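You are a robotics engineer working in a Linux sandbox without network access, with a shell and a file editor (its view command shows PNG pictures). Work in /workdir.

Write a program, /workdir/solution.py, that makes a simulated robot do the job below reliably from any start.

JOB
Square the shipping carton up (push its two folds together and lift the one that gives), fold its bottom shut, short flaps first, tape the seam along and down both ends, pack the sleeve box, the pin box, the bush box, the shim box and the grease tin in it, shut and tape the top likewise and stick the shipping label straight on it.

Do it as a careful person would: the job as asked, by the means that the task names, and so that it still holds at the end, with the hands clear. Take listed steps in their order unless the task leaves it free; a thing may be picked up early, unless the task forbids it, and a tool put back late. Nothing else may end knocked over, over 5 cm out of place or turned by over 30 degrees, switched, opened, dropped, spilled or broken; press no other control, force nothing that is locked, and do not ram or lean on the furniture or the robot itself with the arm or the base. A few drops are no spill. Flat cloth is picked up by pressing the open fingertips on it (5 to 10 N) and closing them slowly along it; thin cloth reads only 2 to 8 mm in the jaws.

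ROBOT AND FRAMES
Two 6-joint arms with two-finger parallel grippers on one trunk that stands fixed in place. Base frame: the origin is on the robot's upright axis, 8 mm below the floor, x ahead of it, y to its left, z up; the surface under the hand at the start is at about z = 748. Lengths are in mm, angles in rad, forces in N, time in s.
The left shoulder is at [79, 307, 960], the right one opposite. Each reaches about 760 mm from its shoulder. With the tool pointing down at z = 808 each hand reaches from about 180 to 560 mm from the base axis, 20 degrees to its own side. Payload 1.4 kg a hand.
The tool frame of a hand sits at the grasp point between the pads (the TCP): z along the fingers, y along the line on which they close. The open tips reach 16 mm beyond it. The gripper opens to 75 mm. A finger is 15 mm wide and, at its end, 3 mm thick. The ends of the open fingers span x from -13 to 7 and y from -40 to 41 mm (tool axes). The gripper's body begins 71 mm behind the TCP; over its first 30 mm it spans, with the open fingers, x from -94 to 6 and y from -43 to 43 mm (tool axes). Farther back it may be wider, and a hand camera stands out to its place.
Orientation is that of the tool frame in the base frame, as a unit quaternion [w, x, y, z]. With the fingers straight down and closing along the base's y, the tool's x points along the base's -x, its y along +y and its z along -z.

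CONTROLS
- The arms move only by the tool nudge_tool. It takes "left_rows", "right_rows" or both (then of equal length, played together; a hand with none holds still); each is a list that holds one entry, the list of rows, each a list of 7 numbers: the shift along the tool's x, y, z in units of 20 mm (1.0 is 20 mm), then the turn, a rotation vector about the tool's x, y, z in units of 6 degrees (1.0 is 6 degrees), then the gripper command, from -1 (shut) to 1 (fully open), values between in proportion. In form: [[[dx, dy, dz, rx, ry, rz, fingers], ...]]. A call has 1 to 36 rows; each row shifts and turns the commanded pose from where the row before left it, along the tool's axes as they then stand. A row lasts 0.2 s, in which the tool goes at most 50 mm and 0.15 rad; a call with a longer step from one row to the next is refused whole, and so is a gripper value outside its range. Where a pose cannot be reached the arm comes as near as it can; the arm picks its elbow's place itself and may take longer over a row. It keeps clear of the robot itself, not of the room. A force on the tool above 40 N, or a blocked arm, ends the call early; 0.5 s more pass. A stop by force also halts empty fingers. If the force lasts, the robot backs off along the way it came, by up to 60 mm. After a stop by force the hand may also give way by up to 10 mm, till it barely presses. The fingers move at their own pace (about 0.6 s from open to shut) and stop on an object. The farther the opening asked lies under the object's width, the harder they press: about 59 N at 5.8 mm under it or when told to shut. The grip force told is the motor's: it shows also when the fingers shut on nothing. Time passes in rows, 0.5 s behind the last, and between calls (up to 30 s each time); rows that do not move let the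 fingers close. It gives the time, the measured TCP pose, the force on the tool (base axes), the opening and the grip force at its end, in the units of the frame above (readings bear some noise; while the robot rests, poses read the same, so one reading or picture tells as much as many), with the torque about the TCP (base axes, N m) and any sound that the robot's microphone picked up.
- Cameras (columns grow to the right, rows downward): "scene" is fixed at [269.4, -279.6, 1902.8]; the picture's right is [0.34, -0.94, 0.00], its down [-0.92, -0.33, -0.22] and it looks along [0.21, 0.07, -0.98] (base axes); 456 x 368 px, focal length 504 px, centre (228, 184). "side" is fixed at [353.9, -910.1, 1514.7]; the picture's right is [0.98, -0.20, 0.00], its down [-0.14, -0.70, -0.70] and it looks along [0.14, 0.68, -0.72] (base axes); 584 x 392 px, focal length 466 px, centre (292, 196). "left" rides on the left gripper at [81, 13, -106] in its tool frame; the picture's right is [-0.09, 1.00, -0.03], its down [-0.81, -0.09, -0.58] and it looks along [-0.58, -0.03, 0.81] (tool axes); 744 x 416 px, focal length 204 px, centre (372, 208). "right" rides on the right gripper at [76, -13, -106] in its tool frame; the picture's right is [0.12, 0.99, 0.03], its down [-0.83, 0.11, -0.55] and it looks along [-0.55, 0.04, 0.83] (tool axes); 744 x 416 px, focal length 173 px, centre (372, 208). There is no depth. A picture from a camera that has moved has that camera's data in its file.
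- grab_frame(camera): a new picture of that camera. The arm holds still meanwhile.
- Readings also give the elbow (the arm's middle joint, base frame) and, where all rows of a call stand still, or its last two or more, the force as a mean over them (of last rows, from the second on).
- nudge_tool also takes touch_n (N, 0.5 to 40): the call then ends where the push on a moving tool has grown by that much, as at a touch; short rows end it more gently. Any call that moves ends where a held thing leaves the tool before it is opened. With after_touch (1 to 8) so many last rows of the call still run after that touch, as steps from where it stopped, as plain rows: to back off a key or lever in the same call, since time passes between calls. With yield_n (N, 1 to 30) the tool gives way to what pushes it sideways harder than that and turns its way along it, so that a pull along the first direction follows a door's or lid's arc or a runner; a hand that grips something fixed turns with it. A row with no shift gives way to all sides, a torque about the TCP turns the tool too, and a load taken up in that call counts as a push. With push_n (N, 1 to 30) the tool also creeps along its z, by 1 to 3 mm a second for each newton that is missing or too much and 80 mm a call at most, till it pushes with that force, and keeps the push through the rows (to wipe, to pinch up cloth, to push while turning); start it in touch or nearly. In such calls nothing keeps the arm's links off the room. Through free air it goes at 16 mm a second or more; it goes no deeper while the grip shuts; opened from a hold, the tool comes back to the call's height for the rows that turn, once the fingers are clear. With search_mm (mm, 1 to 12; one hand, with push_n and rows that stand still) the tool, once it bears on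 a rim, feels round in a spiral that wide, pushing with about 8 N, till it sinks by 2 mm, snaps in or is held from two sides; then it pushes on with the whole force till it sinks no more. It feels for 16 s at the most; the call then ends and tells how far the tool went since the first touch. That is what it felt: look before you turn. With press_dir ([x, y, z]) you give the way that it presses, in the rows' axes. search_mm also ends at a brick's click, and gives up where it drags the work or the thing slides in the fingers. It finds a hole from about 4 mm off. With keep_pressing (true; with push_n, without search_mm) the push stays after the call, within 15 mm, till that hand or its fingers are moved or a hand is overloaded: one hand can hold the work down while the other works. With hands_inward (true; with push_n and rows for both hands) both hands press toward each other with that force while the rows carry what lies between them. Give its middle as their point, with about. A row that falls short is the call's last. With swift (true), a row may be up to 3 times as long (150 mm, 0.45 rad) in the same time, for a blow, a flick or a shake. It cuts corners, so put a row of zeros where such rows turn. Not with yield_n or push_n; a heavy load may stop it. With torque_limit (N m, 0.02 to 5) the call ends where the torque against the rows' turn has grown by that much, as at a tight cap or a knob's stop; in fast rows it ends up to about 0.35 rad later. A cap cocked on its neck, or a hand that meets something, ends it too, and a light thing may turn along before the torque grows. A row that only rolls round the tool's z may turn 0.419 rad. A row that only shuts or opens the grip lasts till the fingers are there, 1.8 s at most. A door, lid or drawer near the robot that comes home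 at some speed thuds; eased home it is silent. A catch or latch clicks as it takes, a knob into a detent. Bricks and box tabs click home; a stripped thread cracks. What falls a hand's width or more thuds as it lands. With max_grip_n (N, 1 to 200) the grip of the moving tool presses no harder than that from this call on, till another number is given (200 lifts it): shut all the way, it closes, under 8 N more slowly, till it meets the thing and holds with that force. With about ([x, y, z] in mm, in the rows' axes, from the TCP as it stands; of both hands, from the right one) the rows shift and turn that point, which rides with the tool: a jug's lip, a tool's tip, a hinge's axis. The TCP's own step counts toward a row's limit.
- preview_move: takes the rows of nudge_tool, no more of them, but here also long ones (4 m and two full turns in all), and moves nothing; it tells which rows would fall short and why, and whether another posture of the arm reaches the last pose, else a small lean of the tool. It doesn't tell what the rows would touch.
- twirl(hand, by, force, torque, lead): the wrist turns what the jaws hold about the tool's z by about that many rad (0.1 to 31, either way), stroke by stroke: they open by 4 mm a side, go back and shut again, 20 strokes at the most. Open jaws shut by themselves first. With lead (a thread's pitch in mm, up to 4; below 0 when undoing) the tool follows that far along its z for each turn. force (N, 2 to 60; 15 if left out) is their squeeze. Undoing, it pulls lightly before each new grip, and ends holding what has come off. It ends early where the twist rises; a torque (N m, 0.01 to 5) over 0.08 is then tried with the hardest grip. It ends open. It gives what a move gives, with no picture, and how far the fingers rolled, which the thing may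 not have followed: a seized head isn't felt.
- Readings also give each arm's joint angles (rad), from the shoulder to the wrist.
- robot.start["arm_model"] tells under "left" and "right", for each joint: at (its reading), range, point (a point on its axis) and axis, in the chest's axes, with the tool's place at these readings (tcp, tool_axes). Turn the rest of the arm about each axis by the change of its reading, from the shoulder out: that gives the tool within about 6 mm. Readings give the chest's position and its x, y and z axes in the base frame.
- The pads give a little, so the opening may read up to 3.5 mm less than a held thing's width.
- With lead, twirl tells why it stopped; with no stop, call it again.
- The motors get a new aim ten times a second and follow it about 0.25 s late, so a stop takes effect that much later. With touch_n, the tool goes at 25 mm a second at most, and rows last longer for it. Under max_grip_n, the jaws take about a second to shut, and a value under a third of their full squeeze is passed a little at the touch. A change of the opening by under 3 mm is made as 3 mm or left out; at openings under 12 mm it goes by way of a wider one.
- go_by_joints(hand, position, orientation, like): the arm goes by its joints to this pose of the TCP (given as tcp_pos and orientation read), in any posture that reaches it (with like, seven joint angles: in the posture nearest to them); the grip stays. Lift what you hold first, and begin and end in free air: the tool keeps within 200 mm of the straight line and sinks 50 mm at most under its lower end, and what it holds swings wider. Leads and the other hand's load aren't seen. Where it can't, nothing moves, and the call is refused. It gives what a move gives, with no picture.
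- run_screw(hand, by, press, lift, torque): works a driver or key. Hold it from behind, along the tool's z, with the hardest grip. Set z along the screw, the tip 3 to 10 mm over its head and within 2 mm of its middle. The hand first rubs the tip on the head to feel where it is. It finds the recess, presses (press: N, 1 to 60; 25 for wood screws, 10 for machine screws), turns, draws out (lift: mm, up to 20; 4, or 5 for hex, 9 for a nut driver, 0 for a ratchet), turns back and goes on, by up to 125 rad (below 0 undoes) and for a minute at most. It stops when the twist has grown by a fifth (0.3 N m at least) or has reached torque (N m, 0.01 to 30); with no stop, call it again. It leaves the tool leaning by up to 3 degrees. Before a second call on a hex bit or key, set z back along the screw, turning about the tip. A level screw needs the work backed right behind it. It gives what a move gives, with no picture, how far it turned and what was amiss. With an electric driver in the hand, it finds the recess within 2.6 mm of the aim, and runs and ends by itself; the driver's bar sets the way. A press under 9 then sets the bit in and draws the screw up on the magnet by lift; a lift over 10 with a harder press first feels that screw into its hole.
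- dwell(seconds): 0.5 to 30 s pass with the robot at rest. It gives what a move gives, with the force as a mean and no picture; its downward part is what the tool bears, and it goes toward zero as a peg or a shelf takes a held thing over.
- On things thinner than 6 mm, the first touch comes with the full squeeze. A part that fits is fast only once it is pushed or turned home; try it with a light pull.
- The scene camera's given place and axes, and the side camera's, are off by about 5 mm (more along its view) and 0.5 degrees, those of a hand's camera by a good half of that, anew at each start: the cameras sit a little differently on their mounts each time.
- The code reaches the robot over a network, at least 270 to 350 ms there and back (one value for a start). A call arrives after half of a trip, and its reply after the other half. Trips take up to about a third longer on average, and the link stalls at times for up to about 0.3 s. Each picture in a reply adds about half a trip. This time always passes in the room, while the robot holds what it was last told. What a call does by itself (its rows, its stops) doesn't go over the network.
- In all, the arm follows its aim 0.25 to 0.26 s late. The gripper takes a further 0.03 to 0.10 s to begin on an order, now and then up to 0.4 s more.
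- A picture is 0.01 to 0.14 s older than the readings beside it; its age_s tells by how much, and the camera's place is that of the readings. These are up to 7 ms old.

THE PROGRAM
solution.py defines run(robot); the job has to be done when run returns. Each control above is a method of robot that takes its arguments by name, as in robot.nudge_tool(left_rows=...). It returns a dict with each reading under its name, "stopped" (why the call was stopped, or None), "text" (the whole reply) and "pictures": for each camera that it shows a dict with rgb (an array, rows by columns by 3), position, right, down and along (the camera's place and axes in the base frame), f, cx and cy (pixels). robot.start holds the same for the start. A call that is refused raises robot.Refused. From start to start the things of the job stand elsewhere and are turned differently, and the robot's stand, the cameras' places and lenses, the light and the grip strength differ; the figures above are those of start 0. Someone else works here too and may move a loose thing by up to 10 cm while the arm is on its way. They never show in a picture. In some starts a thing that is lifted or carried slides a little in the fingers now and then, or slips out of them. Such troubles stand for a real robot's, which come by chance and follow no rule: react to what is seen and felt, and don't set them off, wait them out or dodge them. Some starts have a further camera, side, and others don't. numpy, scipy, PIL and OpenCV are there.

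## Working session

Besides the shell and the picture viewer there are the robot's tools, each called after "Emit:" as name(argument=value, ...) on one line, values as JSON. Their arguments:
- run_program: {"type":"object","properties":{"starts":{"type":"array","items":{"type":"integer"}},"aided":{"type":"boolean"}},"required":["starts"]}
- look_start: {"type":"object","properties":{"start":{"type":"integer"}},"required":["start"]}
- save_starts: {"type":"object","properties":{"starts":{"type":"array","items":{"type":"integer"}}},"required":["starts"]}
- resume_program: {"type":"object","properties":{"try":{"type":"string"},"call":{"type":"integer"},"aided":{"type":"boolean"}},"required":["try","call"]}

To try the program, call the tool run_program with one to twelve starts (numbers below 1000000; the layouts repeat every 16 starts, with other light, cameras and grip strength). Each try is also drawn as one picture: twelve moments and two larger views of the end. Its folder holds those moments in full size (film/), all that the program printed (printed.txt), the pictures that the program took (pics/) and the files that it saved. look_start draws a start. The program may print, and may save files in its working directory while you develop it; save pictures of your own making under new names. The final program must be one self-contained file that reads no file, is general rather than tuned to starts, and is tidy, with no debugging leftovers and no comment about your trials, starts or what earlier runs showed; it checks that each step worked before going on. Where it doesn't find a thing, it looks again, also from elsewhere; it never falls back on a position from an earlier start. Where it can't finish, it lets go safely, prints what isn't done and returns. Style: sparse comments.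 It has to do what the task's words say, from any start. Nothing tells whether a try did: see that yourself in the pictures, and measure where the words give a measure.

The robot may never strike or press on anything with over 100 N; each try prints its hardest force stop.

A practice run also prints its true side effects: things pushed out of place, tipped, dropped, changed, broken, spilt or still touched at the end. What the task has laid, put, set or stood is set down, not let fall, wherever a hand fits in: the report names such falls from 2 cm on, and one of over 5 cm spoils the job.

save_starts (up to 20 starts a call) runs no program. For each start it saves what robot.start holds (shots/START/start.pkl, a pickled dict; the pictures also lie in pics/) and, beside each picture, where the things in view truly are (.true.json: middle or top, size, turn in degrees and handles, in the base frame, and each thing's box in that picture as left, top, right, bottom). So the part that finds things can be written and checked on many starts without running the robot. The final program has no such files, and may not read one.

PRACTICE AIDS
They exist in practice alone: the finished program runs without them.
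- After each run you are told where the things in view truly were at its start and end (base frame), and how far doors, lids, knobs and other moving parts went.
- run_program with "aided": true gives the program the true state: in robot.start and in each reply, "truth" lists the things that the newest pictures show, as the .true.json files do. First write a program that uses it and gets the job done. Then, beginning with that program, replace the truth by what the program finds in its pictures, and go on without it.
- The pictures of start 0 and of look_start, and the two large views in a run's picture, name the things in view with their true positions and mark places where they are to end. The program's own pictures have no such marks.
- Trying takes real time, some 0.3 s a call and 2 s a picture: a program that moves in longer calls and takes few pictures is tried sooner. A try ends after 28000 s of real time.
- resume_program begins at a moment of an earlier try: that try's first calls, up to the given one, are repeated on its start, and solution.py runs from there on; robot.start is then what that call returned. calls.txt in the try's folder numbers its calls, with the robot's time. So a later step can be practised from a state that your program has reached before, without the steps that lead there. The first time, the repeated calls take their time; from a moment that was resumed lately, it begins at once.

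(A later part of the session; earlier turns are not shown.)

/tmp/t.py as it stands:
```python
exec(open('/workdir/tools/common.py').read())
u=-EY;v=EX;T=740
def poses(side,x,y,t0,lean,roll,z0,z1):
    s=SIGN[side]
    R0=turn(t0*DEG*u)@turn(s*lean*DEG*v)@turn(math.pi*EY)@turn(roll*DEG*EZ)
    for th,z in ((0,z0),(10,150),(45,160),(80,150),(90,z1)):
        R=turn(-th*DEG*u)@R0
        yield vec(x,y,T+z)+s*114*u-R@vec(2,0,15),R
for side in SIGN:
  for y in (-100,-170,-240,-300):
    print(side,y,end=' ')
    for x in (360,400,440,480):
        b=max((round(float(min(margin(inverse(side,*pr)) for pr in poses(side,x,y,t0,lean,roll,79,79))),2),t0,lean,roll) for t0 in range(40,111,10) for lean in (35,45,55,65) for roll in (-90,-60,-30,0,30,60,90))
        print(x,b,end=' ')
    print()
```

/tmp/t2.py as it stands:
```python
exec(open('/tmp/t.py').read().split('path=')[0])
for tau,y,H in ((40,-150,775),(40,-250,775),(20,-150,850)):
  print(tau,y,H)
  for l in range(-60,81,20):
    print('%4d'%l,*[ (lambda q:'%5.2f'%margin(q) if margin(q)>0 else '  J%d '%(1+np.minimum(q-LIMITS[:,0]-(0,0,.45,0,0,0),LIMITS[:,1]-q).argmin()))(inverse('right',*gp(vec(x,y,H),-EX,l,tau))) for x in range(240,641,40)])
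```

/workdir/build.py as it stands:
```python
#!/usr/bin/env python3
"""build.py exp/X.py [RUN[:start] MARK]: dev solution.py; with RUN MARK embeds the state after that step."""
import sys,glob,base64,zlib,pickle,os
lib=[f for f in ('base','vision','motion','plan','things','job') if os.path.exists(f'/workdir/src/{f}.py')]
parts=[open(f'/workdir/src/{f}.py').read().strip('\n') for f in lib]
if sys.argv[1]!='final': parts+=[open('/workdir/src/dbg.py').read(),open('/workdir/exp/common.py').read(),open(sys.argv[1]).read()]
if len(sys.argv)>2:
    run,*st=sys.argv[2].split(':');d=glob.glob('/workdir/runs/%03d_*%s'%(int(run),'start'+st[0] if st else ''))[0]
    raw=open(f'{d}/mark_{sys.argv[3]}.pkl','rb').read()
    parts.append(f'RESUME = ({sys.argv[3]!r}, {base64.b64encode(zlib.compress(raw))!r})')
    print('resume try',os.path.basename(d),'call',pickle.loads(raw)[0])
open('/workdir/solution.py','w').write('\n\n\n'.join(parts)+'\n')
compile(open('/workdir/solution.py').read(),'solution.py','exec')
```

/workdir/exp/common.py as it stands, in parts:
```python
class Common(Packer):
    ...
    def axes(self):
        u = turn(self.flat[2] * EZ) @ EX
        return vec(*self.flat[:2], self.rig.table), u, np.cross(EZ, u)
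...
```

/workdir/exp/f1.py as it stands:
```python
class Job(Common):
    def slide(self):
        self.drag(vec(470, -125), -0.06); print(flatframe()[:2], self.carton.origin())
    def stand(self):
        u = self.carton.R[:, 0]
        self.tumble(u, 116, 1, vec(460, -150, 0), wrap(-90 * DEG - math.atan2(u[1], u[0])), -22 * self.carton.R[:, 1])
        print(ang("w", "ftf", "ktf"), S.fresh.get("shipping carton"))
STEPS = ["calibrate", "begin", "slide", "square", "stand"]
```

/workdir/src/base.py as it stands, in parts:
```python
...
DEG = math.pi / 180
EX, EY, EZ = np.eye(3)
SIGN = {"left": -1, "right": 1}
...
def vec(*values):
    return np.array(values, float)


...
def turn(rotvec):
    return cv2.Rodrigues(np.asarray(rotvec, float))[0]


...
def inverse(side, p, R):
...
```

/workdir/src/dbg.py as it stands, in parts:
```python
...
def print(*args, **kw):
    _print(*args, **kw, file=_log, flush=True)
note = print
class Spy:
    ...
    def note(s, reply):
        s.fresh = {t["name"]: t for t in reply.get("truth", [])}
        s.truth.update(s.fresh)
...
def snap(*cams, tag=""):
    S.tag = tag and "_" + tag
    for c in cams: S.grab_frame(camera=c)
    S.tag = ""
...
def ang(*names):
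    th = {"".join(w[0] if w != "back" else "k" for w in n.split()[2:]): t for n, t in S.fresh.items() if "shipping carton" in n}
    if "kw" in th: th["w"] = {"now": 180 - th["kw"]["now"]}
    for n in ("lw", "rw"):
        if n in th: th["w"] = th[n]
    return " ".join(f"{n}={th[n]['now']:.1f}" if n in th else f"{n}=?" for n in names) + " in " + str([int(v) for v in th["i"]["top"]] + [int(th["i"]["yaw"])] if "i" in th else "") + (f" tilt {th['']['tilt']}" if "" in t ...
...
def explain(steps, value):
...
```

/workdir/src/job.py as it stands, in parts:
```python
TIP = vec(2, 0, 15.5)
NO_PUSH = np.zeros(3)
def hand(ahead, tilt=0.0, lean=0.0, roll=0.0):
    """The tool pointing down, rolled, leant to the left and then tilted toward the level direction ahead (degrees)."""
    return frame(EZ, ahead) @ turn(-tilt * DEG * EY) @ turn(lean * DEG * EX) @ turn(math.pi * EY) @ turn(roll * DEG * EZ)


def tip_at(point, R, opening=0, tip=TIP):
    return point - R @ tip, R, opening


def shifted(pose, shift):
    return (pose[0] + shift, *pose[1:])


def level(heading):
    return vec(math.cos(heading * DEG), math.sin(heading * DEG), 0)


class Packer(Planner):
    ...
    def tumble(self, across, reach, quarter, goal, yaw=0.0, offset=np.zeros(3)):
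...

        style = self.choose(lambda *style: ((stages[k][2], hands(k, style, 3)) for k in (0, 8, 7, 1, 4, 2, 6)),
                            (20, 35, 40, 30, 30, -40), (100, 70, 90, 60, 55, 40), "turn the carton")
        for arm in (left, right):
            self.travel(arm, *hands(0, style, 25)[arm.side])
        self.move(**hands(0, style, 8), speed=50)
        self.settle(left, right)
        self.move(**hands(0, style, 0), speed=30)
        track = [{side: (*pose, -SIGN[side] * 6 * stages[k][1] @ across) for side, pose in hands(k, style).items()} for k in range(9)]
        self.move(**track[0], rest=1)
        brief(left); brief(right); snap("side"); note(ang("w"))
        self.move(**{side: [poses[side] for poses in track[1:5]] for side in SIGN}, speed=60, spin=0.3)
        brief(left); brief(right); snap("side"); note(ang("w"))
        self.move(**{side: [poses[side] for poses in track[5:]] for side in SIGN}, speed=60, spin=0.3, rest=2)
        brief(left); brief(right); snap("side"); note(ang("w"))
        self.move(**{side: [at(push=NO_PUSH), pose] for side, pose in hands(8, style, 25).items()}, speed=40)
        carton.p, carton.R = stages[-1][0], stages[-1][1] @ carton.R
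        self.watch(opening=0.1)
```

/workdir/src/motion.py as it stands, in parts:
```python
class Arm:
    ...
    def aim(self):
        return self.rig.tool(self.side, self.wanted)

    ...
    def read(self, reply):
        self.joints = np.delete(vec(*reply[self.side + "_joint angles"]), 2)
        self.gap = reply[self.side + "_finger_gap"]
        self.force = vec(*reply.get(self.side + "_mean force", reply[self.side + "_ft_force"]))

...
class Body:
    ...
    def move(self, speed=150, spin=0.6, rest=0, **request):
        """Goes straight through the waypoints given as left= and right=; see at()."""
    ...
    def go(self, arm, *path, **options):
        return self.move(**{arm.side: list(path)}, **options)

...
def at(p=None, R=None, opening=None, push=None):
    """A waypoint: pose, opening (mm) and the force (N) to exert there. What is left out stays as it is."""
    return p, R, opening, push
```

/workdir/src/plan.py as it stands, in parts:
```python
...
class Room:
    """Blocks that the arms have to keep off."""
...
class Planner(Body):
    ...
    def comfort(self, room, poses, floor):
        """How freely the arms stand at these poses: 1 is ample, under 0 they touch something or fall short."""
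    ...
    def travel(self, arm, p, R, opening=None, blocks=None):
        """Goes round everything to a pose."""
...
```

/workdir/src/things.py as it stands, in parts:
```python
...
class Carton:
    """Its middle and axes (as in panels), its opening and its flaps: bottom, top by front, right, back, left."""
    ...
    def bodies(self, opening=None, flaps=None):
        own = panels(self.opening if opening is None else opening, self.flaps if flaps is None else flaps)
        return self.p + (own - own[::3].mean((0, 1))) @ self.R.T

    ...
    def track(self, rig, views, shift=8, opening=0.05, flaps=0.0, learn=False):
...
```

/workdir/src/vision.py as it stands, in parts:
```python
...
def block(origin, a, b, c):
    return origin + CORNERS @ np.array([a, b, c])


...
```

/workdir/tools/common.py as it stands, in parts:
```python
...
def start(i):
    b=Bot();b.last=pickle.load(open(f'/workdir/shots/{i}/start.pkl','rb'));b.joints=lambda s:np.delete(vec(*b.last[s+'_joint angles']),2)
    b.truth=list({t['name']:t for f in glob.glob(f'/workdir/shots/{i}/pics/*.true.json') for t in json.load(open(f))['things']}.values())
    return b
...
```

Emit:
resume_program(try="026_start6", call=48, aided=true)

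```text
start 6: the program ran to its end; ended at 219 s after 45 calls; force stops 0; side effects: none; picture: runs/039_start6/film.png
truly, at the start (base frame, mm): shipping carton middle [510.0, -92.0, 750.0], turned -80.0 degrees; sleeve box middle [406.0, 142.0, 762.0], turned -83.0 degrees; shipping carton inside top [469.0, -99.0, 826.0], turned -80.0 degrees; pin box middle [507.0, 183.0, 762.0], turned 64.0 degrees; bush box middle [390.0, 277.0, 764.0], turned 160.0 degrees; shim box middle [563.0, 117.0, 761.0], turned 174.0 degrees; grease tin middle [547.0, 291.0, 763.0], turned 33.0 degrees; shipping label middle [667.0, 138.0, 823.0], turned -92.0 degrees; shipping carton left bottom flap middle [423.0, -72.0, 756.0], turned to 0.0 degrees (shut 90.0, open 0.0); shipping carton front bottom flap middle [426.0, -107.0, 750.0], turned to 0.0 degrees (shut 90.0, open 0.0); shipping carton left wall middle [504.0, -57.0, 756.0], turned to 2.0 degrees (shut 90.0, open 0.0); shipping carton back bottom flap middle [453.0, -255.0, 759.0], turned to 0.0 degrees (shut 90.0, open 0.0); shipping carton right bottom flap middle [463.0, -289.0, 752.0], turned to -0.0 degrees (shut 90.0, open 0.0); shipping carton back wall middle [538.0, -239.0, 759.0], turned to 178.0 degrees (shut 90.0, open 0.0); shipping carton left top flap middle [585.0, -42.0, 756.0], turned to 0.0 degrees (shut 90.0, open 0.0); shipping carton front top flap middle [595.0, -76.0, 750.0], turned to 0.0 degrees (shut 90.0, open 0.0)
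truly, at the end (base frame, mm): shipping carton middle [484.0, 4.0, 750.0], turned -69.0 degrees; sleeve box middle [404.0, 145.0, 762.0], turned -83.0 degrees; shipping carton inside top [444.0, -12.0, 826.0], turned -69.0 degrees; pin box middle [507.0, 183.0, 762.0], turned 64.0 degrees; bush box middle [390.0, 277.0, 764.0], turned 160.0 degrees; shim box middle [565.0, 170.0, 761.0], turned 170.0 degrees; grease tin middle [547.0, 291.0, 763.0], turned 33.0 degrees; shipping label middle [667.0, 138.0, 823.0], turned -92.0 degrees; shipping carton back bottom flap middle [437.0, -115.0, 871.0], turned to 0.0 degrees (shut 90.0, open 0.0); shipping carton left bottom flap middle [383.0, 33.0, 811.0], turned to 0.3 degrees (shut 90.0, open 0.0); shipping carton back wall middle [518.0, -84.0, 871.0], turned to 128.7 degrees (shut 90.0, open 0.0); shipping carton left wall middle [460.0, 64.0, 811.0], turned to 51.3 degrees (shut 90.0, open 0.0); shipping carton right bottom flap middle [465.0, -174.0, 809.0], turned to -0.0 degrees (shut 90.0, open 0.0); shipping carton front bottom flap middle [403.0, -28.0, 750.0], turned to 0.0 degrees (shut 90.0, open 0.0); shipping carton back top flap middle [598.0, -52.0, 870.0], turned to 1.5 degrees (shut 90.0, open 0.0); shipping carton left top flap middle [537.0, 93.0, 811.0], turned to 1.6 degrees (shut 90.0, open 0.0)
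truly, parts that move: shipping carton left bottom flap turns from 90 (shut) to 0 (open) degrees: 0 at the start, 0 to 0.3 on the way, 0.3 at the end; shipping carton front bottom flap turns from 90 (shut) to 0 (open) degrees: 0 at the start, 0 to 0 on the way, 0 at the end; shipping carton left wall turns from 90 (shut) to 0 (open) degrees: 2 at the start, 2 to 135 on the way, 51.3 at the end; shipping carton back bottom flap turns from 90 (shut) to 0 (open) degrees: 0 at the start, 0 to 0 on the way, 0 at the end; shipping carton right bottom flap turns from 90 (shut) to 0 (open) degrees: -0 at the start, -0 to -0 on the way, -0 at the end; shipping carton back wall turns from 90 (shut) to 0 (open) degrees: 178 at the start, 45 to 178 on the way, 128.7 at the end; shipping carton left top flap turns from 90 (shut) to 0 (open) degrees: 0 at the start, 0 to 1.8 on the way, 1.6 at the end; shipping carton front top flap turns from 90 (shut) to 0 (open) degrees: 0 at the start, 0 to 0 on the way, 0 at the end
```

```bash
cd /workdir && ./lg; ./tx
```

```text
== begin call 48 t 111
slide the carton [15. 20.] 1.0 0 
look [ 45.  45.   0. 210.] 1.0 0 
look [-50.  50.   0. 210.] 1.0 0 
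track [ 497.2 -140.3  755.8] [ 27.2 -15.3  13.4] [ 2. -0.  0. -0. -0.  0.  0. -0. -0.] [2.  1.9 0.2 0.1] 0.53
(array([485.4, -66.7, 747.3]), array([ 0.2, -1. ,  0. ])) [484.3 -66.5 749.4]
== slide call 57 t 131
square the carton [ 19.1  33.6  -4.1 -25.5  43.5 -13.   -1.7] 1.0 13 
w=135.0 in [450, -68, 826, -80] tilt 0
look [ 41.3  37.  -28.5 213.3] 1.0 12 
look [-50.  50.   0. 210.] 1.0 0 
track [493.5 -75.6 826.7] [ 7.7 -0.1 -0.4] [78.8 -0.  -0.  -0.  -0.   0.  -0.  -0.   0. ] [1.9 1.8 0.3 0.2] 0.44
w=78.6 in  tilt 0
== square call 77 t 181
turn the carton [57.4 57.  66.4 45.5 40.6 13.2] 1.0 71 
 l [442.  45. 834.] off [-2.1 -2.4  0.8] F [-2.7  5.5  2.1]
 r [ 481. -202.  832.] off [-1.9  3.4 -1.6] F [ 4.1 -5.  -2.9]
w=78.6 in  tilt 0
 l [440.   0. 946.] off [-10.3 -14.4   9.6] F [-5.5  0.9  0.3]
 r [ 448. -217.  941.] off [-17.6  23.6   3.2] F [-3.8  2.8 -1.2]
w=73.5 in  tilt 0
 l [458. -39. 916.] off [ -7.9 -18.2  13.9] F [0.1 0.8 3. ]
 r [ 450. -253.  916.] off [-7.8 23.7  8.4] F [-1.5  1.2  1.8]
w=50.7 in [424, -15, 826, -84] tilt 0
look [ 45.  45.   0. 210.] 1.0 0 
look [-50.  50.   0. 210.] 1.0 0 
track [ 490.7 -134.9  873.9] [30.7 15.1 20.9] [69.3  0.  -0.  -0.  -0.  -0.  -0.  -0.   0. ] [2.3 5.9 0.4 4.5] 0.08
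w=51.3 ftf=? ktf=1.5 in [444, -12, 826, -69] tilt 0 {'name': 'shipping carton', 'centre': [484.0, 4.0, 750.0], 'size': [220.0, 96.0, 4.0], 'yaw': -69.0, 'tilt': 0, 'foot_top_z': [748.0, 751.0]}
== stand call 93 t 218
```

```bash
cd /workdir && ./mont.py last 'side' 3 0.9 && sed -n '22,32p' runs/039_start6/text.txt | cut -c1-300
```

```text
/workdir/runs/039_start6 3
73 time_s: 176.0 | right joints allow a turn about the tool's z of: [2.967, -0.524] LAG [[2, -29, 6, 5, 9, 9], [4, -11, 14, -11, 3, -4]]
75 time_s: 181.2 | left joints allow a turn about the tool's z of: [1.92, -2.269] LAG [[-4, -16, 8, -6, -8, -11], [4, -11, 14, -11, 3, -4]]
78 time_s: 185.7 | left joints allow a turn about the tool's z of: [1.92, -1.571] LAG [[-5, 15, 4, -8, -8, 1], [4, -11, 14, -11, 3, -4]]
79 time_s: 189.7 | right joints allow a turn about the tool's z of: [2.094, -2.094] LAG [[-5, 15, 4, -6, -8, 1], [7, 19, 6, -18, 11, 10]]
80 time_s: 190.9 | left joints allow a turn about the tool's z of: [2.269, -1.571] | right joints allow a turn about the tool's z of: [2.094, -2.094] LAG [[5, 17, -14, 22, 15, 10], [5, -16, 11, -31, 15, 16]]
81 time_s: 192.2 | left joints allow a turn about the tool's z of: [2.269, -1.571] | right joints allow a turn about the tool's z of: [1.92, -2.094] LAG [[5, 23, -15, 15, 11, 11], [6, -20, 6, -19, 14, 14]]
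82 time_s: 193.7 | left joints allow a turn about the tool's z of: [2.094, -1.571] | right joints allow a turn about the tool's z of: [1.92, -2.094] LAG [[23, 18, -26, -22, -43, 23], [30, -17, 13, 11, -70, 25]]
84 time_s: 198.5 | left joints allow a turn about the tool's z of: [2.793, -1.222] | right joints allow a turn about the tool's z of: [2.094, -2.094] LAG [[-4, 25, -19, 31, -17, 14], [-5, 17, -18, 22, 16, -6]]
86 time_s: 203.8 | left joints allow a turn about the tool's z of: [2.967, -1.222] | right joints allow a turn about the tool's z of: [2.094, -2.094] LAG [[2, 40, 0, 18, 15, 7], [-6, 20, 12, -11, 10, -1]]
88 time_s: 206.5 | left joints allow a turn about the tool's z of: [2.793, -1.396] | right joints allow a turn about the tool's z of: [2.269, -1.92] LAG [[-12, -11, 9, 51, 35, 1], [-5, 25, -19, 8, -12, -9]]
89 time_s: 211.0 | right joints allow a turn about the tool's z of: [2.967, -1.396] LAG [[-10, -11, 9, 46, 35, 11], [5, -14, 19, -14, 5, -2]]
```

View /workdir/v/m.png

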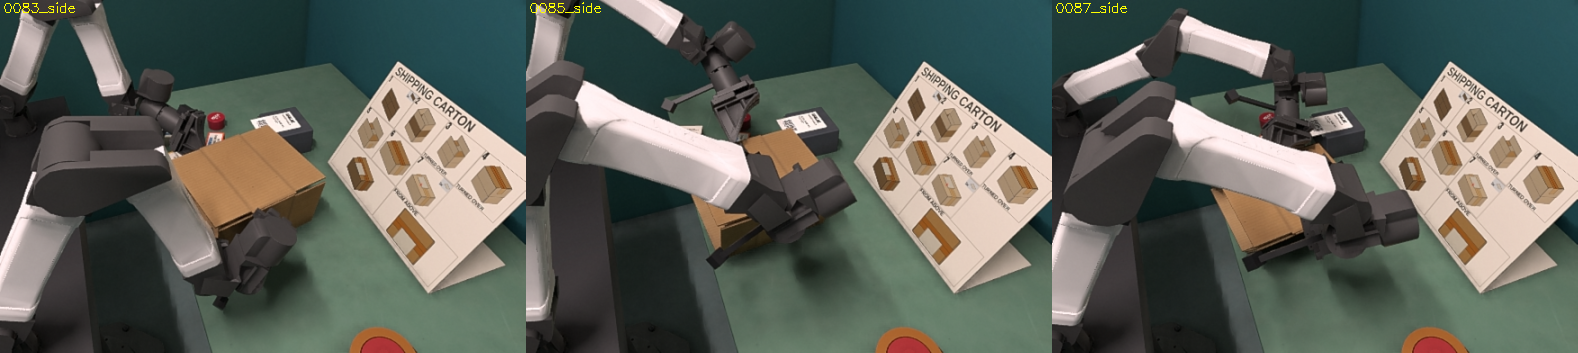

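```bash
cd /workdir && python3 - <<'EOF'
s=open('src/job.py').read()
a=s.index("        self.move(**track[0], rest=1)");b=s.index("        self.move(**{side: [at(push=NO_PUSH), pose]")
s=s[:a]+'''        for poses in track:
            self.move(**poses, speed=60, spin=0.3, rest=1)
            note(left.p - left.aim[0], right.p - right.aim[0], left.force, right.force, S.truth["shipping carton"]["centre"], ang("w"))
'''+s[b:]
s=s.replace("-SIGN[side] * 6 * stages","-SIGN[side] * 10 * stages")
open('src/job.py','w').write(s)
EOF
./build.py exp/f1.py 39 square
```

```text
resume try 039_start6 call 77
```

Emit:
resume_program(try="039_start6", call=77, aided=true)

```text
start 6: the program ran to its end; ended at 225 s after 20 calls; force stops 0; side effects: none; picture: runs/040_start6/film.png
truly, at the start (base frame, mm): shipping carton middle [510.0, -92.0, 750.0], turned -80.0 degrees; sleeve box middle [406.0, 142.0, 762.0], turned -83.0 degrees; shipping carton inside top [469.0, -99.0, 826.0], turned -80.0 degrees; pin box middle [507.0, 183.0, 762.0], turned 64.0 degrees; bush box middle [390.0, 277.0, 764.0], turned 160.0 degrees; shim box middle [563.0, 117.0, 761.0], turned 174.0 degrees; grease tin middle [547.0, 291.0, 763.0], turned 33.0 degrees; shipping label middle [667.0, 138.0, 823.0], turned -92.0 degrees; shipping carton left bottom flap middle [423.0, -72.0, 756.0], turned to 0.0 degrees (shut 90.0, open 0.0); shipping carton front bottom flap middle [426.0, -107.0, 750.0], turned to 0.0 degrees (shut 90.0, open 0.0); shipping carton left wall middle [504.0, -57.0, 756.0], turned to 2.0 degrees (shut 90.0, open 0.0); shipping carton back bottom flap middle [453.0, -255.0, 759.0], turned to 0.0 degrees (shut 90.0, open 0.0); shipping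 carton right bottom flap middle [463.0, -289.0, 752.0], turned to -0.0 degrees (shut 90.0, open 0.0); shipping carton back wall middle [538.0, -239.0, 759.0], turned to 178.0 degrees (shut 90.0, open 0.0); shipping carton left top flap middle [585.0, -42.0, 756.0], turned to 0.0 degrees (shut 90.0, open 0.0); shipping carton front top flap middle [595.0, -76.0, 750.0], turned to 0.0 degrees (shut 90.0, open 0.0)
truly, at the end (base frame, mm): shipping carton middle [488.0, 5.0, 750.0], turned -56.0 degrees; sleeve box middle [404.0, 145.0, 762.0], turned -83.0 degrees; shipping carton inside top [453.0, -18.0, 826.0], turned -56.0 degrees; pin box middle [503.0, 193.0, 762.0], turned 57.0 degrees; bush box middle [390.0, 277.0, 764.0], turned 160.0 degrees; shim box middle [560.0, 172.0, 761.0], turned 149.0 degrees; grease tin middle [547.0, 291.0, 763.0], turned 33.0 degrees; shipping label middle [667.0, 138.0, 823.0], turned -92.0 degrees; shipping carton back bottom flap middle [469.0, -122.0, 869.0], turned to 0.0 degrees (shut 90.0, open 0.0); shipping carton left bottom flap middle [384.0, 13.0, 811.0], turned to 0.4 degrees (shut 90.0, open 0.0); shipping carton back wall middle [541.0, -74.0, 869.0], turned to 129.4 degrees (shut 90.0, open 0.0); shipping carton left wall middle [452.0, 59.0, 811.0], turned to 50.6 degrees (shut 90.0, open 0.0); shipping carton front bottom flap middle [416.0, -42.0, 750.0], turned to 0.4 degrees (shut 90.0, open 0.0); shipping carton right bottom flap middle [507.0, -173.0, 808.0], turned to -0.0 degrees (shut 90.0, open 0.0); shipping carton left top flap middle [521.0, 104.0, 810.0], turned to 1.6 degrees (shut 90.0, open 0.0); shipping carton back top flap middle [612.0, -26.0, 868.0], turned to 1.6 degrees (shut 90.0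, open 0.0)
truly, parts that move: shipping carton left bottom flap turns from 90 (shut) to 0 (open) degrees: 0 at the start, 0 to 0.4 on the way, 0.4 at the end; shipping carton front bottom flap turns from 90 (shut) to 0 (open) degrees: 0 at the start, 0 to 0.4 on the way, 0.4 at the end; shipping carton left wall turns from 90 (shut) to 0 (open) degrees: 2 at the start, 2 to 135 on the way, 50.6 at the end; shipping carton back bottom flap turns from 90 (shut) to 0 (open) degrees: 0 at the start, 0 to 0 on the way, 0 at the end; shipping carton right bottom flap turns from 90 (shut) to 0 (open) degrees: -0 at the start, -0 to -0 on the way, -0 at the end; shipping carton back wall turns from 90 (shut) to 0 (open) degrees: 178 at the start, 45 to 178 on the way, 129.4 at the end; shipping carton left top flap turns from 90 (shut) to 0 (open) degrees: 0 at the start, 0 to 1.6 on the way, 1.6 at the end; shipping carton front top flap turns from 90 (shut) to 0 (open) degrees: 0 at the start, 0 to 1 on the way, 1 at the end
```

```bash
cd /workdir && ./lg; ./tx
```

```text
turn the carton [57.4 57.  66.4 45.5 40.6 13.2] 1.0 71 
[-2.1 -2.8  0.4] [-3.2  4.3 -0.9] [-3.3  9.2  3.2] [ 4.8 -8.  -3.9] [492.0, -61.0, 750.0] w=78.8 in [450, -68, 826, -80]
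[-3.1 -3.3 -1.2] [-8.5  6.9 -5.3] [ 0.5  6.8 -5. ] [ 0.7 -6.9 -4.2] [492.0, -61.0, 750.0] w=71.8 in [444, -56, 835, -81]
[-10.1 -20.5  14.2] [-26.   28.8  -2.7] [ 0.8 -0.1 -4.2] [ 0.1 -0.2 -3.2] [492.0, -61.0, 750.0] w=45.8 in [421, -22, 861, -82]
[ -9.8 -23.9  20.4] [-27.1  35.1   3.1] [-4.2  1.6  1.5] [ 1.6 -0.4 -2.8] [492.0, -61.0, 750.0] w=71.7 in [416, -22, 826, -88]
[-11.3 -25.7  16.3] [-23.4  37.5   8.9] [-5.5  1.1 -0.3] [-5.3  3.8 -0.6] [492.0, -61.0, 750.0] w=71.7 in [416, -22, 826, -88]
[-10.4 -24.4  12.8] [-21.1  38.4  11.7] [-6.2  0.3 -0.7] [-3.3  2.2 -0.7] [492.0, -61.0, 750.0] w=71.7 in [416, -22, 826, -88]
[-12.  -25.    9.6] [-16.9  38.7  14.9] [-5.3  1.2  0.5] [-6.   3.7 -0.9] [492.0, -61.0, 750.0] w=71.7 in [416, -22, 826, -88]
[-10.8 -27.7  17.7] [-14.   38.4  15.6] [-7.   1.1  1.9] [-5.4  2.9 -0.8] [492.0, -61.0, 750.0] w=63.9 in [414, -22, 826, -87]
[-12.9 -28.2  18. ] [-14.   38.1  13.1] [ 1.3 -0.2  3.2] [ 1.  -0.8  1.8] [492.0, -61.0, 750.0] w=49.9 in [413, -14, 826, -81]
look [ 45.  45.   0. 210.] 1.0 0 
look [-50.  50.   0. 210.] 1.0 0 
track [ 455.8 -149.7  873.9] [-4.2  0.3 -4. ] [77. -0. -0. -0. -0.  0. -0. -0.  0.] [2.4 8.  1.7 5.5] 0.0
w=50.6 ftf=? ktf=1.6 in [453, -18, 826, -56] tilt 0 {'name': 'shipping carton', 'centre': [488.0, 5.0, 750.0], 'size': [220.0, 96.0, 4.0], 'yaw': -56.0, 'tilt': 0, 'foot_top_z': [748.0, 751.0]}
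== stand call 97 t 224
```

```bash
cd /workdir
cat > exp/f2.py <<'EOF'
class Job(Common):
    def fric(self):
        c, u, v = self.axes(); L, Rt = self.left, self.right
        pose = tip_at(c - 60 * u + 9 * EZ, hand(level(-40), 20))
        self.travel(L, *shifted(pose, 30 * EZ)); self.go(L, pose, at(push=-25 * EZ), speed=40)
        for tilt, lean, op in ((0, 0, 0), (0, 40, 0), (25, 0, 0), (-20, 0, 0), (0, 12, 0), (0, 0, 75)):
            pose = tip_at(c + 190 * u - 70 * v + 8 * EZ, hand(EX, tilt, lean), op)
            self.travel(Rt, *shifted(pose, 25 * EZ)); self.go(Rt, pose, at(push=-15 * EZ), speed=40)
            out = []
            for d in (45, -45):
                self.go(Rt, shifted(pose, d * EY), speed=40, rest=2); out += [Rt.force, Rt.p - Rt.aim[0]]
            print(tilt, lean, op, *out, ang())
            self.go(Rt, at(push=NO_PUSH), at(Rt.aim[0] + 30 * EZ))
STEPS = ["calibrate", "begin", "fric"]
EOF
./build.py exp/f2.py 26 calibrate; ./dry.py 6
```

```text
resume try 026_start6 call 48
dry 17 calls 51 s

Failure: the right arm does not reach [ 482. -291.  796.]
```

Emit:
resume_program(try="026_start6", call=48, aided=true)

```text
start 6: the program ran to its end; ended at 162 s after 17 calls; force stops 0; side effects: order carton left is still touched; picture: runs/041_start6/film.png
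truly, at the start (base frame, mm): shipping carton middle [510.0, -92.0, 750.0], turned -80.0 degrees; sleeve box middle [406.0, 142.0, 762.0], turned -83.0 degrees; shipping carton inside top [469.0, -99.0, 826.0], turned -80.0 degrees; pin box middle [507.0, 183.0, 762.0], turned 64.0 degrees; bush box middle [390.0, 277.0, 764.0], turned 160.0 degrees; shim box middle [563.0, 117.0, 761.0], turned 174.0 degrees; grease tin middle [547.0, 291.0, 763.0], turned 33.0 degrees; shipping label middle [667.0, 138.0, 823.0], turned -92.0 degrees; shipping carton left bottom flap middle [423.0, -72.0, 756.0], turned to 0.0 degrees (shut 90.0, open 0.0); shipping carton front bottom flap middle [426.0, -107.0, 750.0], turned to 0.0 degrees (shut 90.0, open 0.0); shipping carton left wall middle [504.0, -57.0, 756.0], turned to 2.0 degrees (shut 90.0, open 0.0); shipping carton back bottom flap middle [453.0, -255.0, 759.0], turned to 0.0 degrees (shut 90.0, open 0.0); shipping carton right bottom flap middle [463.0, -289.0, 752.0], turned to -0.0 degrees (shut 90.0, open 0.0); shipping carton back wall middle [538.0, -239.0, 759.0], turned to 178.0 degrees (shut 90.0, open 0.0); shipping carton left top flap middle [585.0, -42.0, 756.0], turned to 0.0 degrees (shut 90.0, open 0.0); shipping carton front top flap middle [595.0, -76.0, 750.0], turned to 0.0 degrees (shut 90.0, open 0.0)
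truly, at the end (base frame, mm): sleeve box middle [406.0, 142.0, 762.0], turned -83.0 degrees; shipping carton inside top [469.0, -99.0, 826.0], turned -79.0 degrees; pin box middle [507.0, 183.0, 762.0], turned 64.0 degrees; bush box middle [390.0, 277.0, 764.0], turned 160.0 degrees; shim box middle [563.0, 117.0, 761.0], turned 174.0 degrees; grease tin middle [547.0, 291.0, 763.0], turned 33.0 degrees; shipping label middle [667.0, 138.0, 823.0], turned -92.0 degrees; shipping carton left wall middle [504.0, -57.0, 756.0], turned to 2.1 degrees (shut 90.0, open 0.0); shipping carton right bottom flap middle [463.0, -288.0, 752.0], turned to -0.1 degrees (shut 90.0, open 0.0); shipping carton left bottom flap middle [423.0, -72.0, 756.0], turned to 0.0 degrees (shut 90.0, open 0.0); shipping carton back bottom flap middle [453.0, -254.0, 759.0], turned to 0.5 degrees (shut 90.0, open 0.0); shipping carton left top flap middle [585.0, -42.0, 756.0], turned to 0.0 degrees (shut 90.0, open 0.0); shipping carton front bottom flap middle [425.0, -107.0, 750.0], turned to 0.0 degrees (shut 90.0, open 0.0); shipping carton front top flap middle [595.0, -75.0, 750.0], turned to 0.0 degrees (shut 90.0, open 0.0); shipping carton right wall middle [544.0, -273.0, 752.0], turned to 2.0 degrees (shut 90.0, open 0.0); shipping carton back wall middle [538.0, -239.0, 759.0], turned to 178.0 degrees (shut 90.0, open 0.0)
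truly, parts that move: shipping carton left bottom flap turns from 90 (shut) to 0 (open) degrees: 0 at the start, 0 to 0 on the way, 0 at the end; shipping carton front bottom flap turns from 90 (shut) to 0 (open) degrees: 0 at the start, 0 to 0 on the way, 0 at the end; shipping carton left wall turns from 90 (shut) to 0 (open) degrees: 2 at the start, 2 to 2.1 on the way, 2.1 at the end; shipping carton back bottom flap turns from 90 (shut) to 0 (open) degrees: 0 at the start, 0 to 0.6 on the way, 0.5 at the end; shipping carton right bottom flap turns from 90 (shut) to 0 (open) degrees: -0 at the start, -0.1 to -0 on the way, -0.1 at the end; shipping carton back wall turns from 90 (shut) to 0 (open) degrees: 178 at the start, 178 to 178 on the way, 178 at the end; shipping carton left top flap turns from 90 (shut) to 0 (open) degrees: 0 at the start, 0 to 0 on the way, 0 at the end; shipping carton front top flap turns from 90 (shut) to 0 (open) degrees: 0 at the start, 0 to 0 on the way, 0 at the end
```

```bash
cd /workdir && ./lg; ./tx
```

```text
== begin call 48 t 111
0 0 0 [-4.2 -5.8 18.5] [ -1.3 -33.4   0.8] [-4.   8.4 16. ] [-0.4 42.1  1.1]  in [469, -99, 826, -80]
0 40 0 [  0.7 -10.   18.1] [  0.5 -39.5   2.5] [-1.   8.  14.3] [-0.2 28.3  0.1]  in [469, -99, 826, -80]
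25 0 0 [-2.1 -7.8 19.2] [ -3.3 -40.    1.1] [-1.2  7.4 17.2] [-2.8 34.4  1.1]  in [469, -99, 826, -79]
Traceback (most recent call last):
  File "solution.py", line 941, in run
    getattr(J, name)(); mark(name)
    ~~~~~~~~~~~~~~~~^^
  File "solution.py", line 1075, in fric
    self.travel(Rt, *shifted(pose, 25 * EZ)); self.go(Rt, pose, at(push=-15 * EZ), speed=40)
    ~~~~~~~~~~~^^^^^^^^^^^^^^^^^^^^^^^^^^^^^
  File "solution.py", line 663, in travel
    raise Failure(f"the {arm.side} arm does not reach {p.round()}")
<run_path>.Failure: the right arm does not reach [ 482. -291.  796.]
```

```bash
cd /workdir
cat > /tmp/t1.py <<'EOF'
exec(open('/workdir/tools/common.py').read());exec(open('/workdir/src/job.py').read())
import itertools
from multiprocessing import Pool
b=start(6);b.start=b.last;J=Packer(b);note=lambda *a:None;explain=lambda *a:''
for s,a in J.arms.items(): a.wanted=inverse(s,vec(200,-560*SIGN[s],980),hand(level(-60*SIGN[s]),10))
def test(args):
    x,y,yaw=args;out=[]
    table=block(vec(x-140,-900,700),900*EX,1800*EY,40*EZ)
    C=Carton(vec(x,y,740+78.7),turn((yaw-90)*DEG*EZ));C.opening=82*DEG
    own=C.bodies()-C.p;u,v=C.R[:,0],C.R[:,1]
    st=[]
    for t in (0,1,.5,.25,.75):
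        R=turn(-t*math.pi/2*u);p=C.p+v*t*40;p[2]=740-(own@R.T)[...,2].min()+8;st.append((p,R))
    for side,k,roll in itertools.product(SIGN,(1,3),(0,180)):
        rooms=[Room([table]+list(np.delete(p+own@R.T,3*k+1,0))) for p,R in st]
        best=(-9,)
        for tilt,h in itertools.product(range(30,140,10),(-50,-25,0,25,50)):
            R0=turn(8*DEG*v)@hand(v,tilt,0,roll);P=own[3*k+1].mean(0)+h*(EZ+.14*u)-13*v
            w=1
            for (p,R),room in zip(st,rooms):
                w=min(w,J.comfort(room,{side:(p+R@P,R@R0,4)},best[0]))
                if w<=best[0]:break
            best=max(best,(round(w,2),tilt,h))
        out.append(f"{side[0]}{k}/{roll}: {best[0]:5.2f} {best[1]},{best[2]}" if best[0]>-.3 else '')
    return f"{x} {y} {yaw} "+' | '.join(o for o in out if o)
print('\n'.join(Pool().map(test,list(itertools.product((330,420,510),(-250,-120),(-30,0,30))))))
EOF
python3 /tmp/t1.py; nproc
```

```text
330 -250 -30 
330 -250 0 
330 -250 30 
330 -120 -30 
330 -120 0 
330 -120 30 
420 -250 -30 
420 -250 0 
420 -250 30 
420 -120 -30 
420 -120 0 
420 -120 30 
510 -250 -30 
510 -250 0 
510 -250 30 
510 -120 -30 
510 -120 0 
510 -120 30 
2
```

```bash
cd /workdir && sed -i 's/if best\[0\]>-.3/if best[0]>-1.2/; s/-13\*v/-25*v/; s/(-30,0,30)/(-40,0,40)/' /tmp/t1.py && python3 /tmp/t1.py
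```

```text
330 -250 -40 r3/0: -0.52 70,-25 | r3/180: -0.05 80,25
330 -250 0 
330 -250 40 r1/0: -0.58 80,0
330 -120 -40 r1/0: -1.09 40,50 | r3/0: -0.56 60,-50 | r3/180: -0.61 70,-25
330 -120 0 
330 -120 40 
420 -250 -40 r1/0: -0.61 70,0
420 -250 0 
420 -250 40 
420 -120 -40 r1/0: -0.59 60,0
420 -120 0 
420 -120 40 
510 -250 -40 r1/0: -0.50 80,-50 | r1/180: -0.96 80,-50
510 -250 0 
510 -250 40 
510 -120 -40 r1/0: -0.38 80,-50 | r1/180: -0.06 80,-25
510 -120 0 
510 -120 40 
```

```bash
cd /workdir && python3 - <<'EOF'
s=open('/tmp/t1.py').read()
s=s.replace("explain=lambda *a:''","exec('def explain'+open('/workdir/src/dbg.py').read().split('def explain')[1])")
s=s.replace("            best=max(best,(round(w,2),tilt,h))","            if w>best[0]: best=(w,tilt,h,explain([(room,{side:(p+R@P,R@R0,4)}) for (p,R),room in zip(st,rooms)],w))")
s=s.replace("""{best[2]}" if best[0]>-1.2 else '')""","""{best[2]} {best[3]}\\n")""").replace("(330,420,510),(-250,-120),(-40,0,40)","(450,),(-150,),(0,-40)")
open('/tmp/t2.py','w').write(s)
EOF
python3 /tmp/t2.py
```

```text
multiprocessing.pool.RemoteTraceback: 
"""
Traceback (most recent call last):
  File "/tmp/t2.py", line 24, in test
    out.append(f"{side[0]}{k}/{roll}: {best[0]:5.2f} {best[1]},{best[2]} {best[3]}\n")
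                                                      ~~~~^^^
IndexError: tuple index out of range
"""

The above exception was the direct cause of the following exception:

Traceback (most recent call last):
  File "/tmp/t2.py", line 26, in <module>
    print('\n'.join(Pool().map(test,list(itertools.product((450,),(-150,),(0,-40))))))
                    ~~~~~~~~~~^^^^^^^^^^^^^^^^^^^^^^^^^^^^^^^^^^^^^^^^^^^^^^^^^^^^^^
IndexError: tuple index out of range
```

```bash
cd /workdir && sed -i 's/best=(-9,)/best=(-999,)/' /tmp/t2.py; python3 /tmp/t2.py | cut -c1-170
```

```text
450 -150 0 l1/0: -9.74 130,-50 -9.74 1l J3 | -8.38 0l J3 | -7.06 0l stand
 | l1/180: -8.68 130,25 -8.68 0l J3 | -8.33 1l J3 | -7.29 0l stand
 | l3/0: -3.31 110,-25 -3.31 0l J4 | -2.61 1l J3 | -2.07 0l stand
 | l3/180: -2.38 100,-25 -2.38 3l J6 | -2.37 0l J4 | -1.70 3l stand
 | r1/0: -3.12 70,-50 -3.12 0r stand | -2.71 1r J4 | -2.48 0r J4
 | r1/180: -3.81 70,25 -3.81 0r stand | -3.80 0r J4 | -3.21 1r J4
 | r3/0: -3.10 90,-50 -3.10 1r J3 | -2.48 0r stand | -1.56 0r J4
 | r3/180: -2.53 80,-50 -2.53 0r stand | -1.89 0r J6 | -1.57 1r J4

450 -150 -40 l1/0: -2.79 130,-50 -2.79 0l J4 | -2.17 3l stand | -1.65 1l J3
 | l1/180: -3.28 110,-50 -3.28 2l J6 | -3.26 3l J6 | -2.93 4l J6
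 | l3/0: -3.09 120,-50 -3.09 0l J4 | -2.69 1l J3 | -2.45 0l ball[-44, 0, -158]@[326, 117, 736]
 | l3/180: -3.29 110,-25 -3.29 0l J6 | -3.16 0l ball[-44, 0, -132]@[366, 86, 716] | -3.15 3l J6
 | r1/0: -0.30 70,-50 -0.30 0r stand | -0.13 0r J6 | -0.12 1r J4
 | r1/180: -0.66 80,-50 -0.66 0r stand | -0.11 4r ball[-24, -7, -15]@[325, -169, 983] | -0.11 0r ball[-24, -7, -15]@[292, -142, 756]
 | r3/0: -5.70 90,-50 -5.70 1r J3 | -5.33 0r J4 | -2.09 4r J3
 | r3/180: -4.94 80,-50 -4.94 1r J3 | -2.35 0r ball[-62, 12, -54]@[392, 48, 723] | -2.32 0r J3
```

```bash
cd /workdir; python3 - <<'EOF'
s=open('src/job.py').read()
s=s.replace("-SIGN[side] * 10 * stages","-SIGN[side] * 3 * stages")
s=s.replace("""left.force, right.force, S.truth["shipping carton"]["centre"], ang("w"))""","""[a.p + a.R @ TIP - S.fresh.get(f"shipping carton {a.side} wall", {"centre": 0})["centre"] for a in (left, right)], ang("w"))""")
s=s.replace("""        for poses in track:
""","""        snap("scene", "left", "right")
        for poses in track:
""")
open('src/job.py','w').write(s)
EOF
./build.py exp/f1.py 39 square
```

```text
resume try 039_start6 call 77
```

Emit:
resume_program(try="039_start6", call=77, aided=true)

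```text
start 6: the program ran to its end; ended at 226 s after 23 calls; force stops 0; side effects: none; picture: runs/042_start6/film.png
truly, at the start (base frame, mm): shipping carton middle [510.0, -92.0, 750.0], turned -80.0 degrees; sleeve box middle [406.0, 142.0, 762.0], turned -83.0 degrees; shipping carton inside top [469.0, -99.0, 826.0], turned -80.0 degrees; pin box middle [507.0, 183.0, 762.0], turned 64.0 degrees; bush box middle [390.0, 277.0, 764.0], turned 160.0 degrees; shim box middle [563.0, 117.0, 761.0], turned 174.0 degrees; grease tin middle [547.0, 291.0, 763.0], turned 33.0 degrees; shipping label middle [667.0, 138.0, 823.0], turned -92.0 degrees; shipping carton left bottom flap middle [423.0, -72.0, 756.0], turned to 0.0 degrees (shut 90.0, open 0.0); shipping carton front bottom flap middle [426.0, -107.0, 750.0], turned to 0.0 degrees (shut 90.0, open 0.0); shipping carton left wall middle [504.0, -57.0, 756.0], turned to 2.0 degrees (shut 90.0, open 0.0); shipping carton back bottom flap middle [453.0, -255.0, 759.0], turned to 0.0 degrees (shut 90.0, open 0.0); shipping carton right bottom flap middle [463.0, -289.0, 752.0], turned to -0.0 degrees (shut 90.0, open 0.0); shipping carton back wall middle [538.0, -239.0, 759.0], turned to 178.0 degrees (shut 90.0, open 0.0); shipping carton left top flap middle [585.0, -42.0, 756.0], turned to 0.0 degrees (shut 90.0, open 0.0); shipping carton front top flap middle [595.0, -76.0, 750.0], turned to 0.0 degrees (shut 90.0, open 0.0)
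truly, at the end (base frame, mm): shipping carton middle [478.0, -39.0, 750.0], turned -86.0 degrees; sleeve box middle [406.0, 142.0, 762.0], turned -83.0 degrees; pin box middle [507.0, 183.0, 762.0], turned 64.0 degrees; bush box middle [390.0, 277.0, 764.0], turned 160.0 degrees; shim box middle [563.0, 117.0, 761.0], turned 175.0 degrees; grease tin middle [547.0, 291.0, 763.0], turned 33.0 degrees; shipping label middle [667.0, 138.0, 823.0], turned -92.0 degrees; shipping carton back bottom flap middle [398.0, -126.0, 879.0], turned to 0.0 degrees (shut 90.0, open 0.0); shipping carton back wall middle [484.0, -120.0, 879.0], turned to 122.9 degrees (shut 90.0, open 0.0); shipping carton left bottom flap middle [391.0, 26.0, 816.0], turned to 0.3 degrees (shut 90.0, open 0.0); shipping carton right bottom flap middle [406.0, -196.0, 814.0], turned to -0.0 degrees (shut 90.0, open 0.0); shipping carton left wall middle [473.0, 32.0, 816.0], turned to 57.1 degrees (shut 90.0, open 0.0); shipping carton right wall middle [489.0, -190.0, 814.0], turned to 57.1 degrees (shut 90.0, open 0.0); shipping carton back top flap middle [570.0, -114.0, 879.0], turned to 0.0 degrees (shut 90.0, open 0.0); shipping carton front bottom flap middle [392.0, -44.0, 750.0], turned to 0.1 degrees (shut 90.0, open 0.0); shipping carton left top flap middle [556.0, 37.0, 815.0], turned to 1.4 degrees (shut 90.0, open 0.0)
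truly, parts that move: shipping carton left bottom flap turns from 90 (shut) to 0 (open) degrees: 0 at the start, 0 to 0.3 on the way, 0.3 at the end; shipping carton front bottom flap turns from 90 (shut) to 0 (open) degrees: 0 at the start, 0 to 0.1 on the way, 0.1 at the end; shipping carton left wall turns from 90 (shut) to 0 (open) degrees: 2 at the start, 2 to 78.6 on the way, 57.1 at the end; shipping carton back bottom flap turns from 90 (shut) to 0 (open) degrees: 0 at the start, 0 to 0 on the way, 0 at the end; shipping carton right bottom flap turns from 90 (shut) to 0 (open) degrees: -0 at the start, -0 to -0 on the way, -0 at the end; shipping carton back wall turns from 90 (shut) to 0 (open) degrees: 178 at the start, 101.4 to 178 on the way, 122.9 at the end; shipping carton left top flap turns from 90 (shut) to 0 (open) degrees: 0 at the start, 0 to 1.4 on the way, 1.4 at the end; shipping carton front top flap turns from 90 (shut) to 0 (open) degrees: 0 at the start, 0 to 0.2 on the way, 0.2 at the end
```

```bash
cd /workdir && ./lg; ./tx
```

```text
turn the carton [57.4 57.  66.4 45.5 40.6 13.2] 1.0 71 
[-0.9 -0.6 -0.2] [-0.8  1.7  0.1] [array([-23.3,  -0.4,   0.5]), array([-22.7,  -6.9,   1.8])] w=78.6 in  tilt 0
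[-1.5 -1.  -2.1] [-5.9  3.  -5.2] [array([-20. ,  -2.9,  18.5]), array([-22.1,  -6.5,   4.2])] w=77.3 in  tilt 3
[-3.8 -4.7  0.4] [-10.4   8.2  -4.3] [array([-24.2, -10.9,  57.5]), array([-23.1, -10.3,   7.7])] w=63.2 in  tilt 12
[-4.6 -7.   4.1] [-10.1  10.6  -3.1] [array([-26.4, -42.4,  91. ]), array([-22.6, -31.7,  84.5])] w=70.7 in  tilt 0
[-4.9 -6.8  3.5] [-8.4 11.6  0.4] [array([-25.5, -53.5, 108.4]), array([-26.2, -42.6, 106.3])] w=70.7 in  tilt 0
[-4.1 -6.8  3.9] [-8.  11.9  1.6] [array([-22.6, -64.9, 116. ]), array([-29.9, -54.2, 114.9])] w=70.7 in  tilt 0
[-4.1 -8.   2.8] [-6.4 11.8  2.4] [array([-19.6, -77.9, 110.9]), array([-31.8, -66.4, 111.7])] w=70.7 in  tilt 0
[-2.9 -6.4  0.6] [-6.3 11.8  2.9] [array([-16.1, -81.4,  96.7]), array([-34.8, -71.6, 100.2])] w=64.8 in  tilt 0
[-4.6 -7.4  3.3] [-4.9 10.9  3.1] [array([-17.8, -74.5,  83.5]), array([-33.3, -64.6,  85.4])] w=57.8 in  tilt 0
look [ 45.  45.   0. 210.] 1.0 0 
look [-50.  50.   0. 210.] 1.0 0 
track [ 452.1 -160.2  873.9] [ -7.9 -10.2   0.6] [76.7 -0.  -0.  -0.  -0.   0.  -0.  -0.   0. ] [2.3 4.1 1.2 3.2] 0.04
w=57.1 ftf=? ktf=0.0 in  tilt 0 {'name': 'shipping carton', 'centre': [478.0, -39.0, 750.0], 'size': [220.0, 96.0, 4.0], 'yaw': -86.0, 'tilt': 0, 'foot_top_z': [748.0, 751.0]}
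== stand call 100 t 225
```

```bash
cd /workdir && cat > exp/f2.py <<'EOF'
class Job(Common):
    def fric(self):
        c, u, v = self.axes(); L, Rt = self.left, self.right
        pose = tip_at(c + 230 * u + 9 * EZ, hand(level(20), 20, 20))
        self.travel(Rt, *shifted(pose, 30 * EZ)); self.go(Rt, pose, at(push=-25 * EZ), speed=40)
        for x, y, lean, N in ((-35, 0, 0, 8), (-35, 0, -30, 8), (-35, 0, -30, 16), (-35, -85, -30, 8), (110, 0, -30, 8)):
            pose = tip_at(c + x * u + y * v + 8 * EZ, hand(v, 0, lean))
            self.travel(L, *shifted(pose, 25 * EZ)); self.go(L, pose, at(push=-N * EZ), speed=40)
            out = []
            for d in (60, -60):
                self.go(L, shifted(pose, d * u), speed=40, rest=1); out += [L.force, (L.p + L.R @ TIP - c) @ u - x]
            self.go(L, at(), rest=10); out += [(L.p + L.R @ TIP - c) @ u - x]
            print(x, y, lean, N, *[np.round(o, 1) for o in out], ang())
            self.go(L, at(push=NO_PUSH), at(L.aim[0] + 30 * EZ))
STEPS = ["calibrate", "begin", "fric"]
EOF
./build.py exp/f2.py 26 calibrate; ./dry.py 6
```

```text
resume try 026_start6 call 48
dry 2 calls 7 s

Failure: the left arm does not reach [506. -57. 798.]
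```

```bash
cd /workdir && sed -i 's/hand(v, 0, lean)/hand(v, 30, lean)/; s/(-35, 0, 0, 8)/(-35, 0, -10, 8)/' exp/f2.py; ./build.py exp/f2.py 26 calibrate; ./dry.py 6
```

```text
resume try 026_start6 call 48
dry 26 calls 74 s

Failure: the left arm does not reach [ 523. -193.  795.]
```

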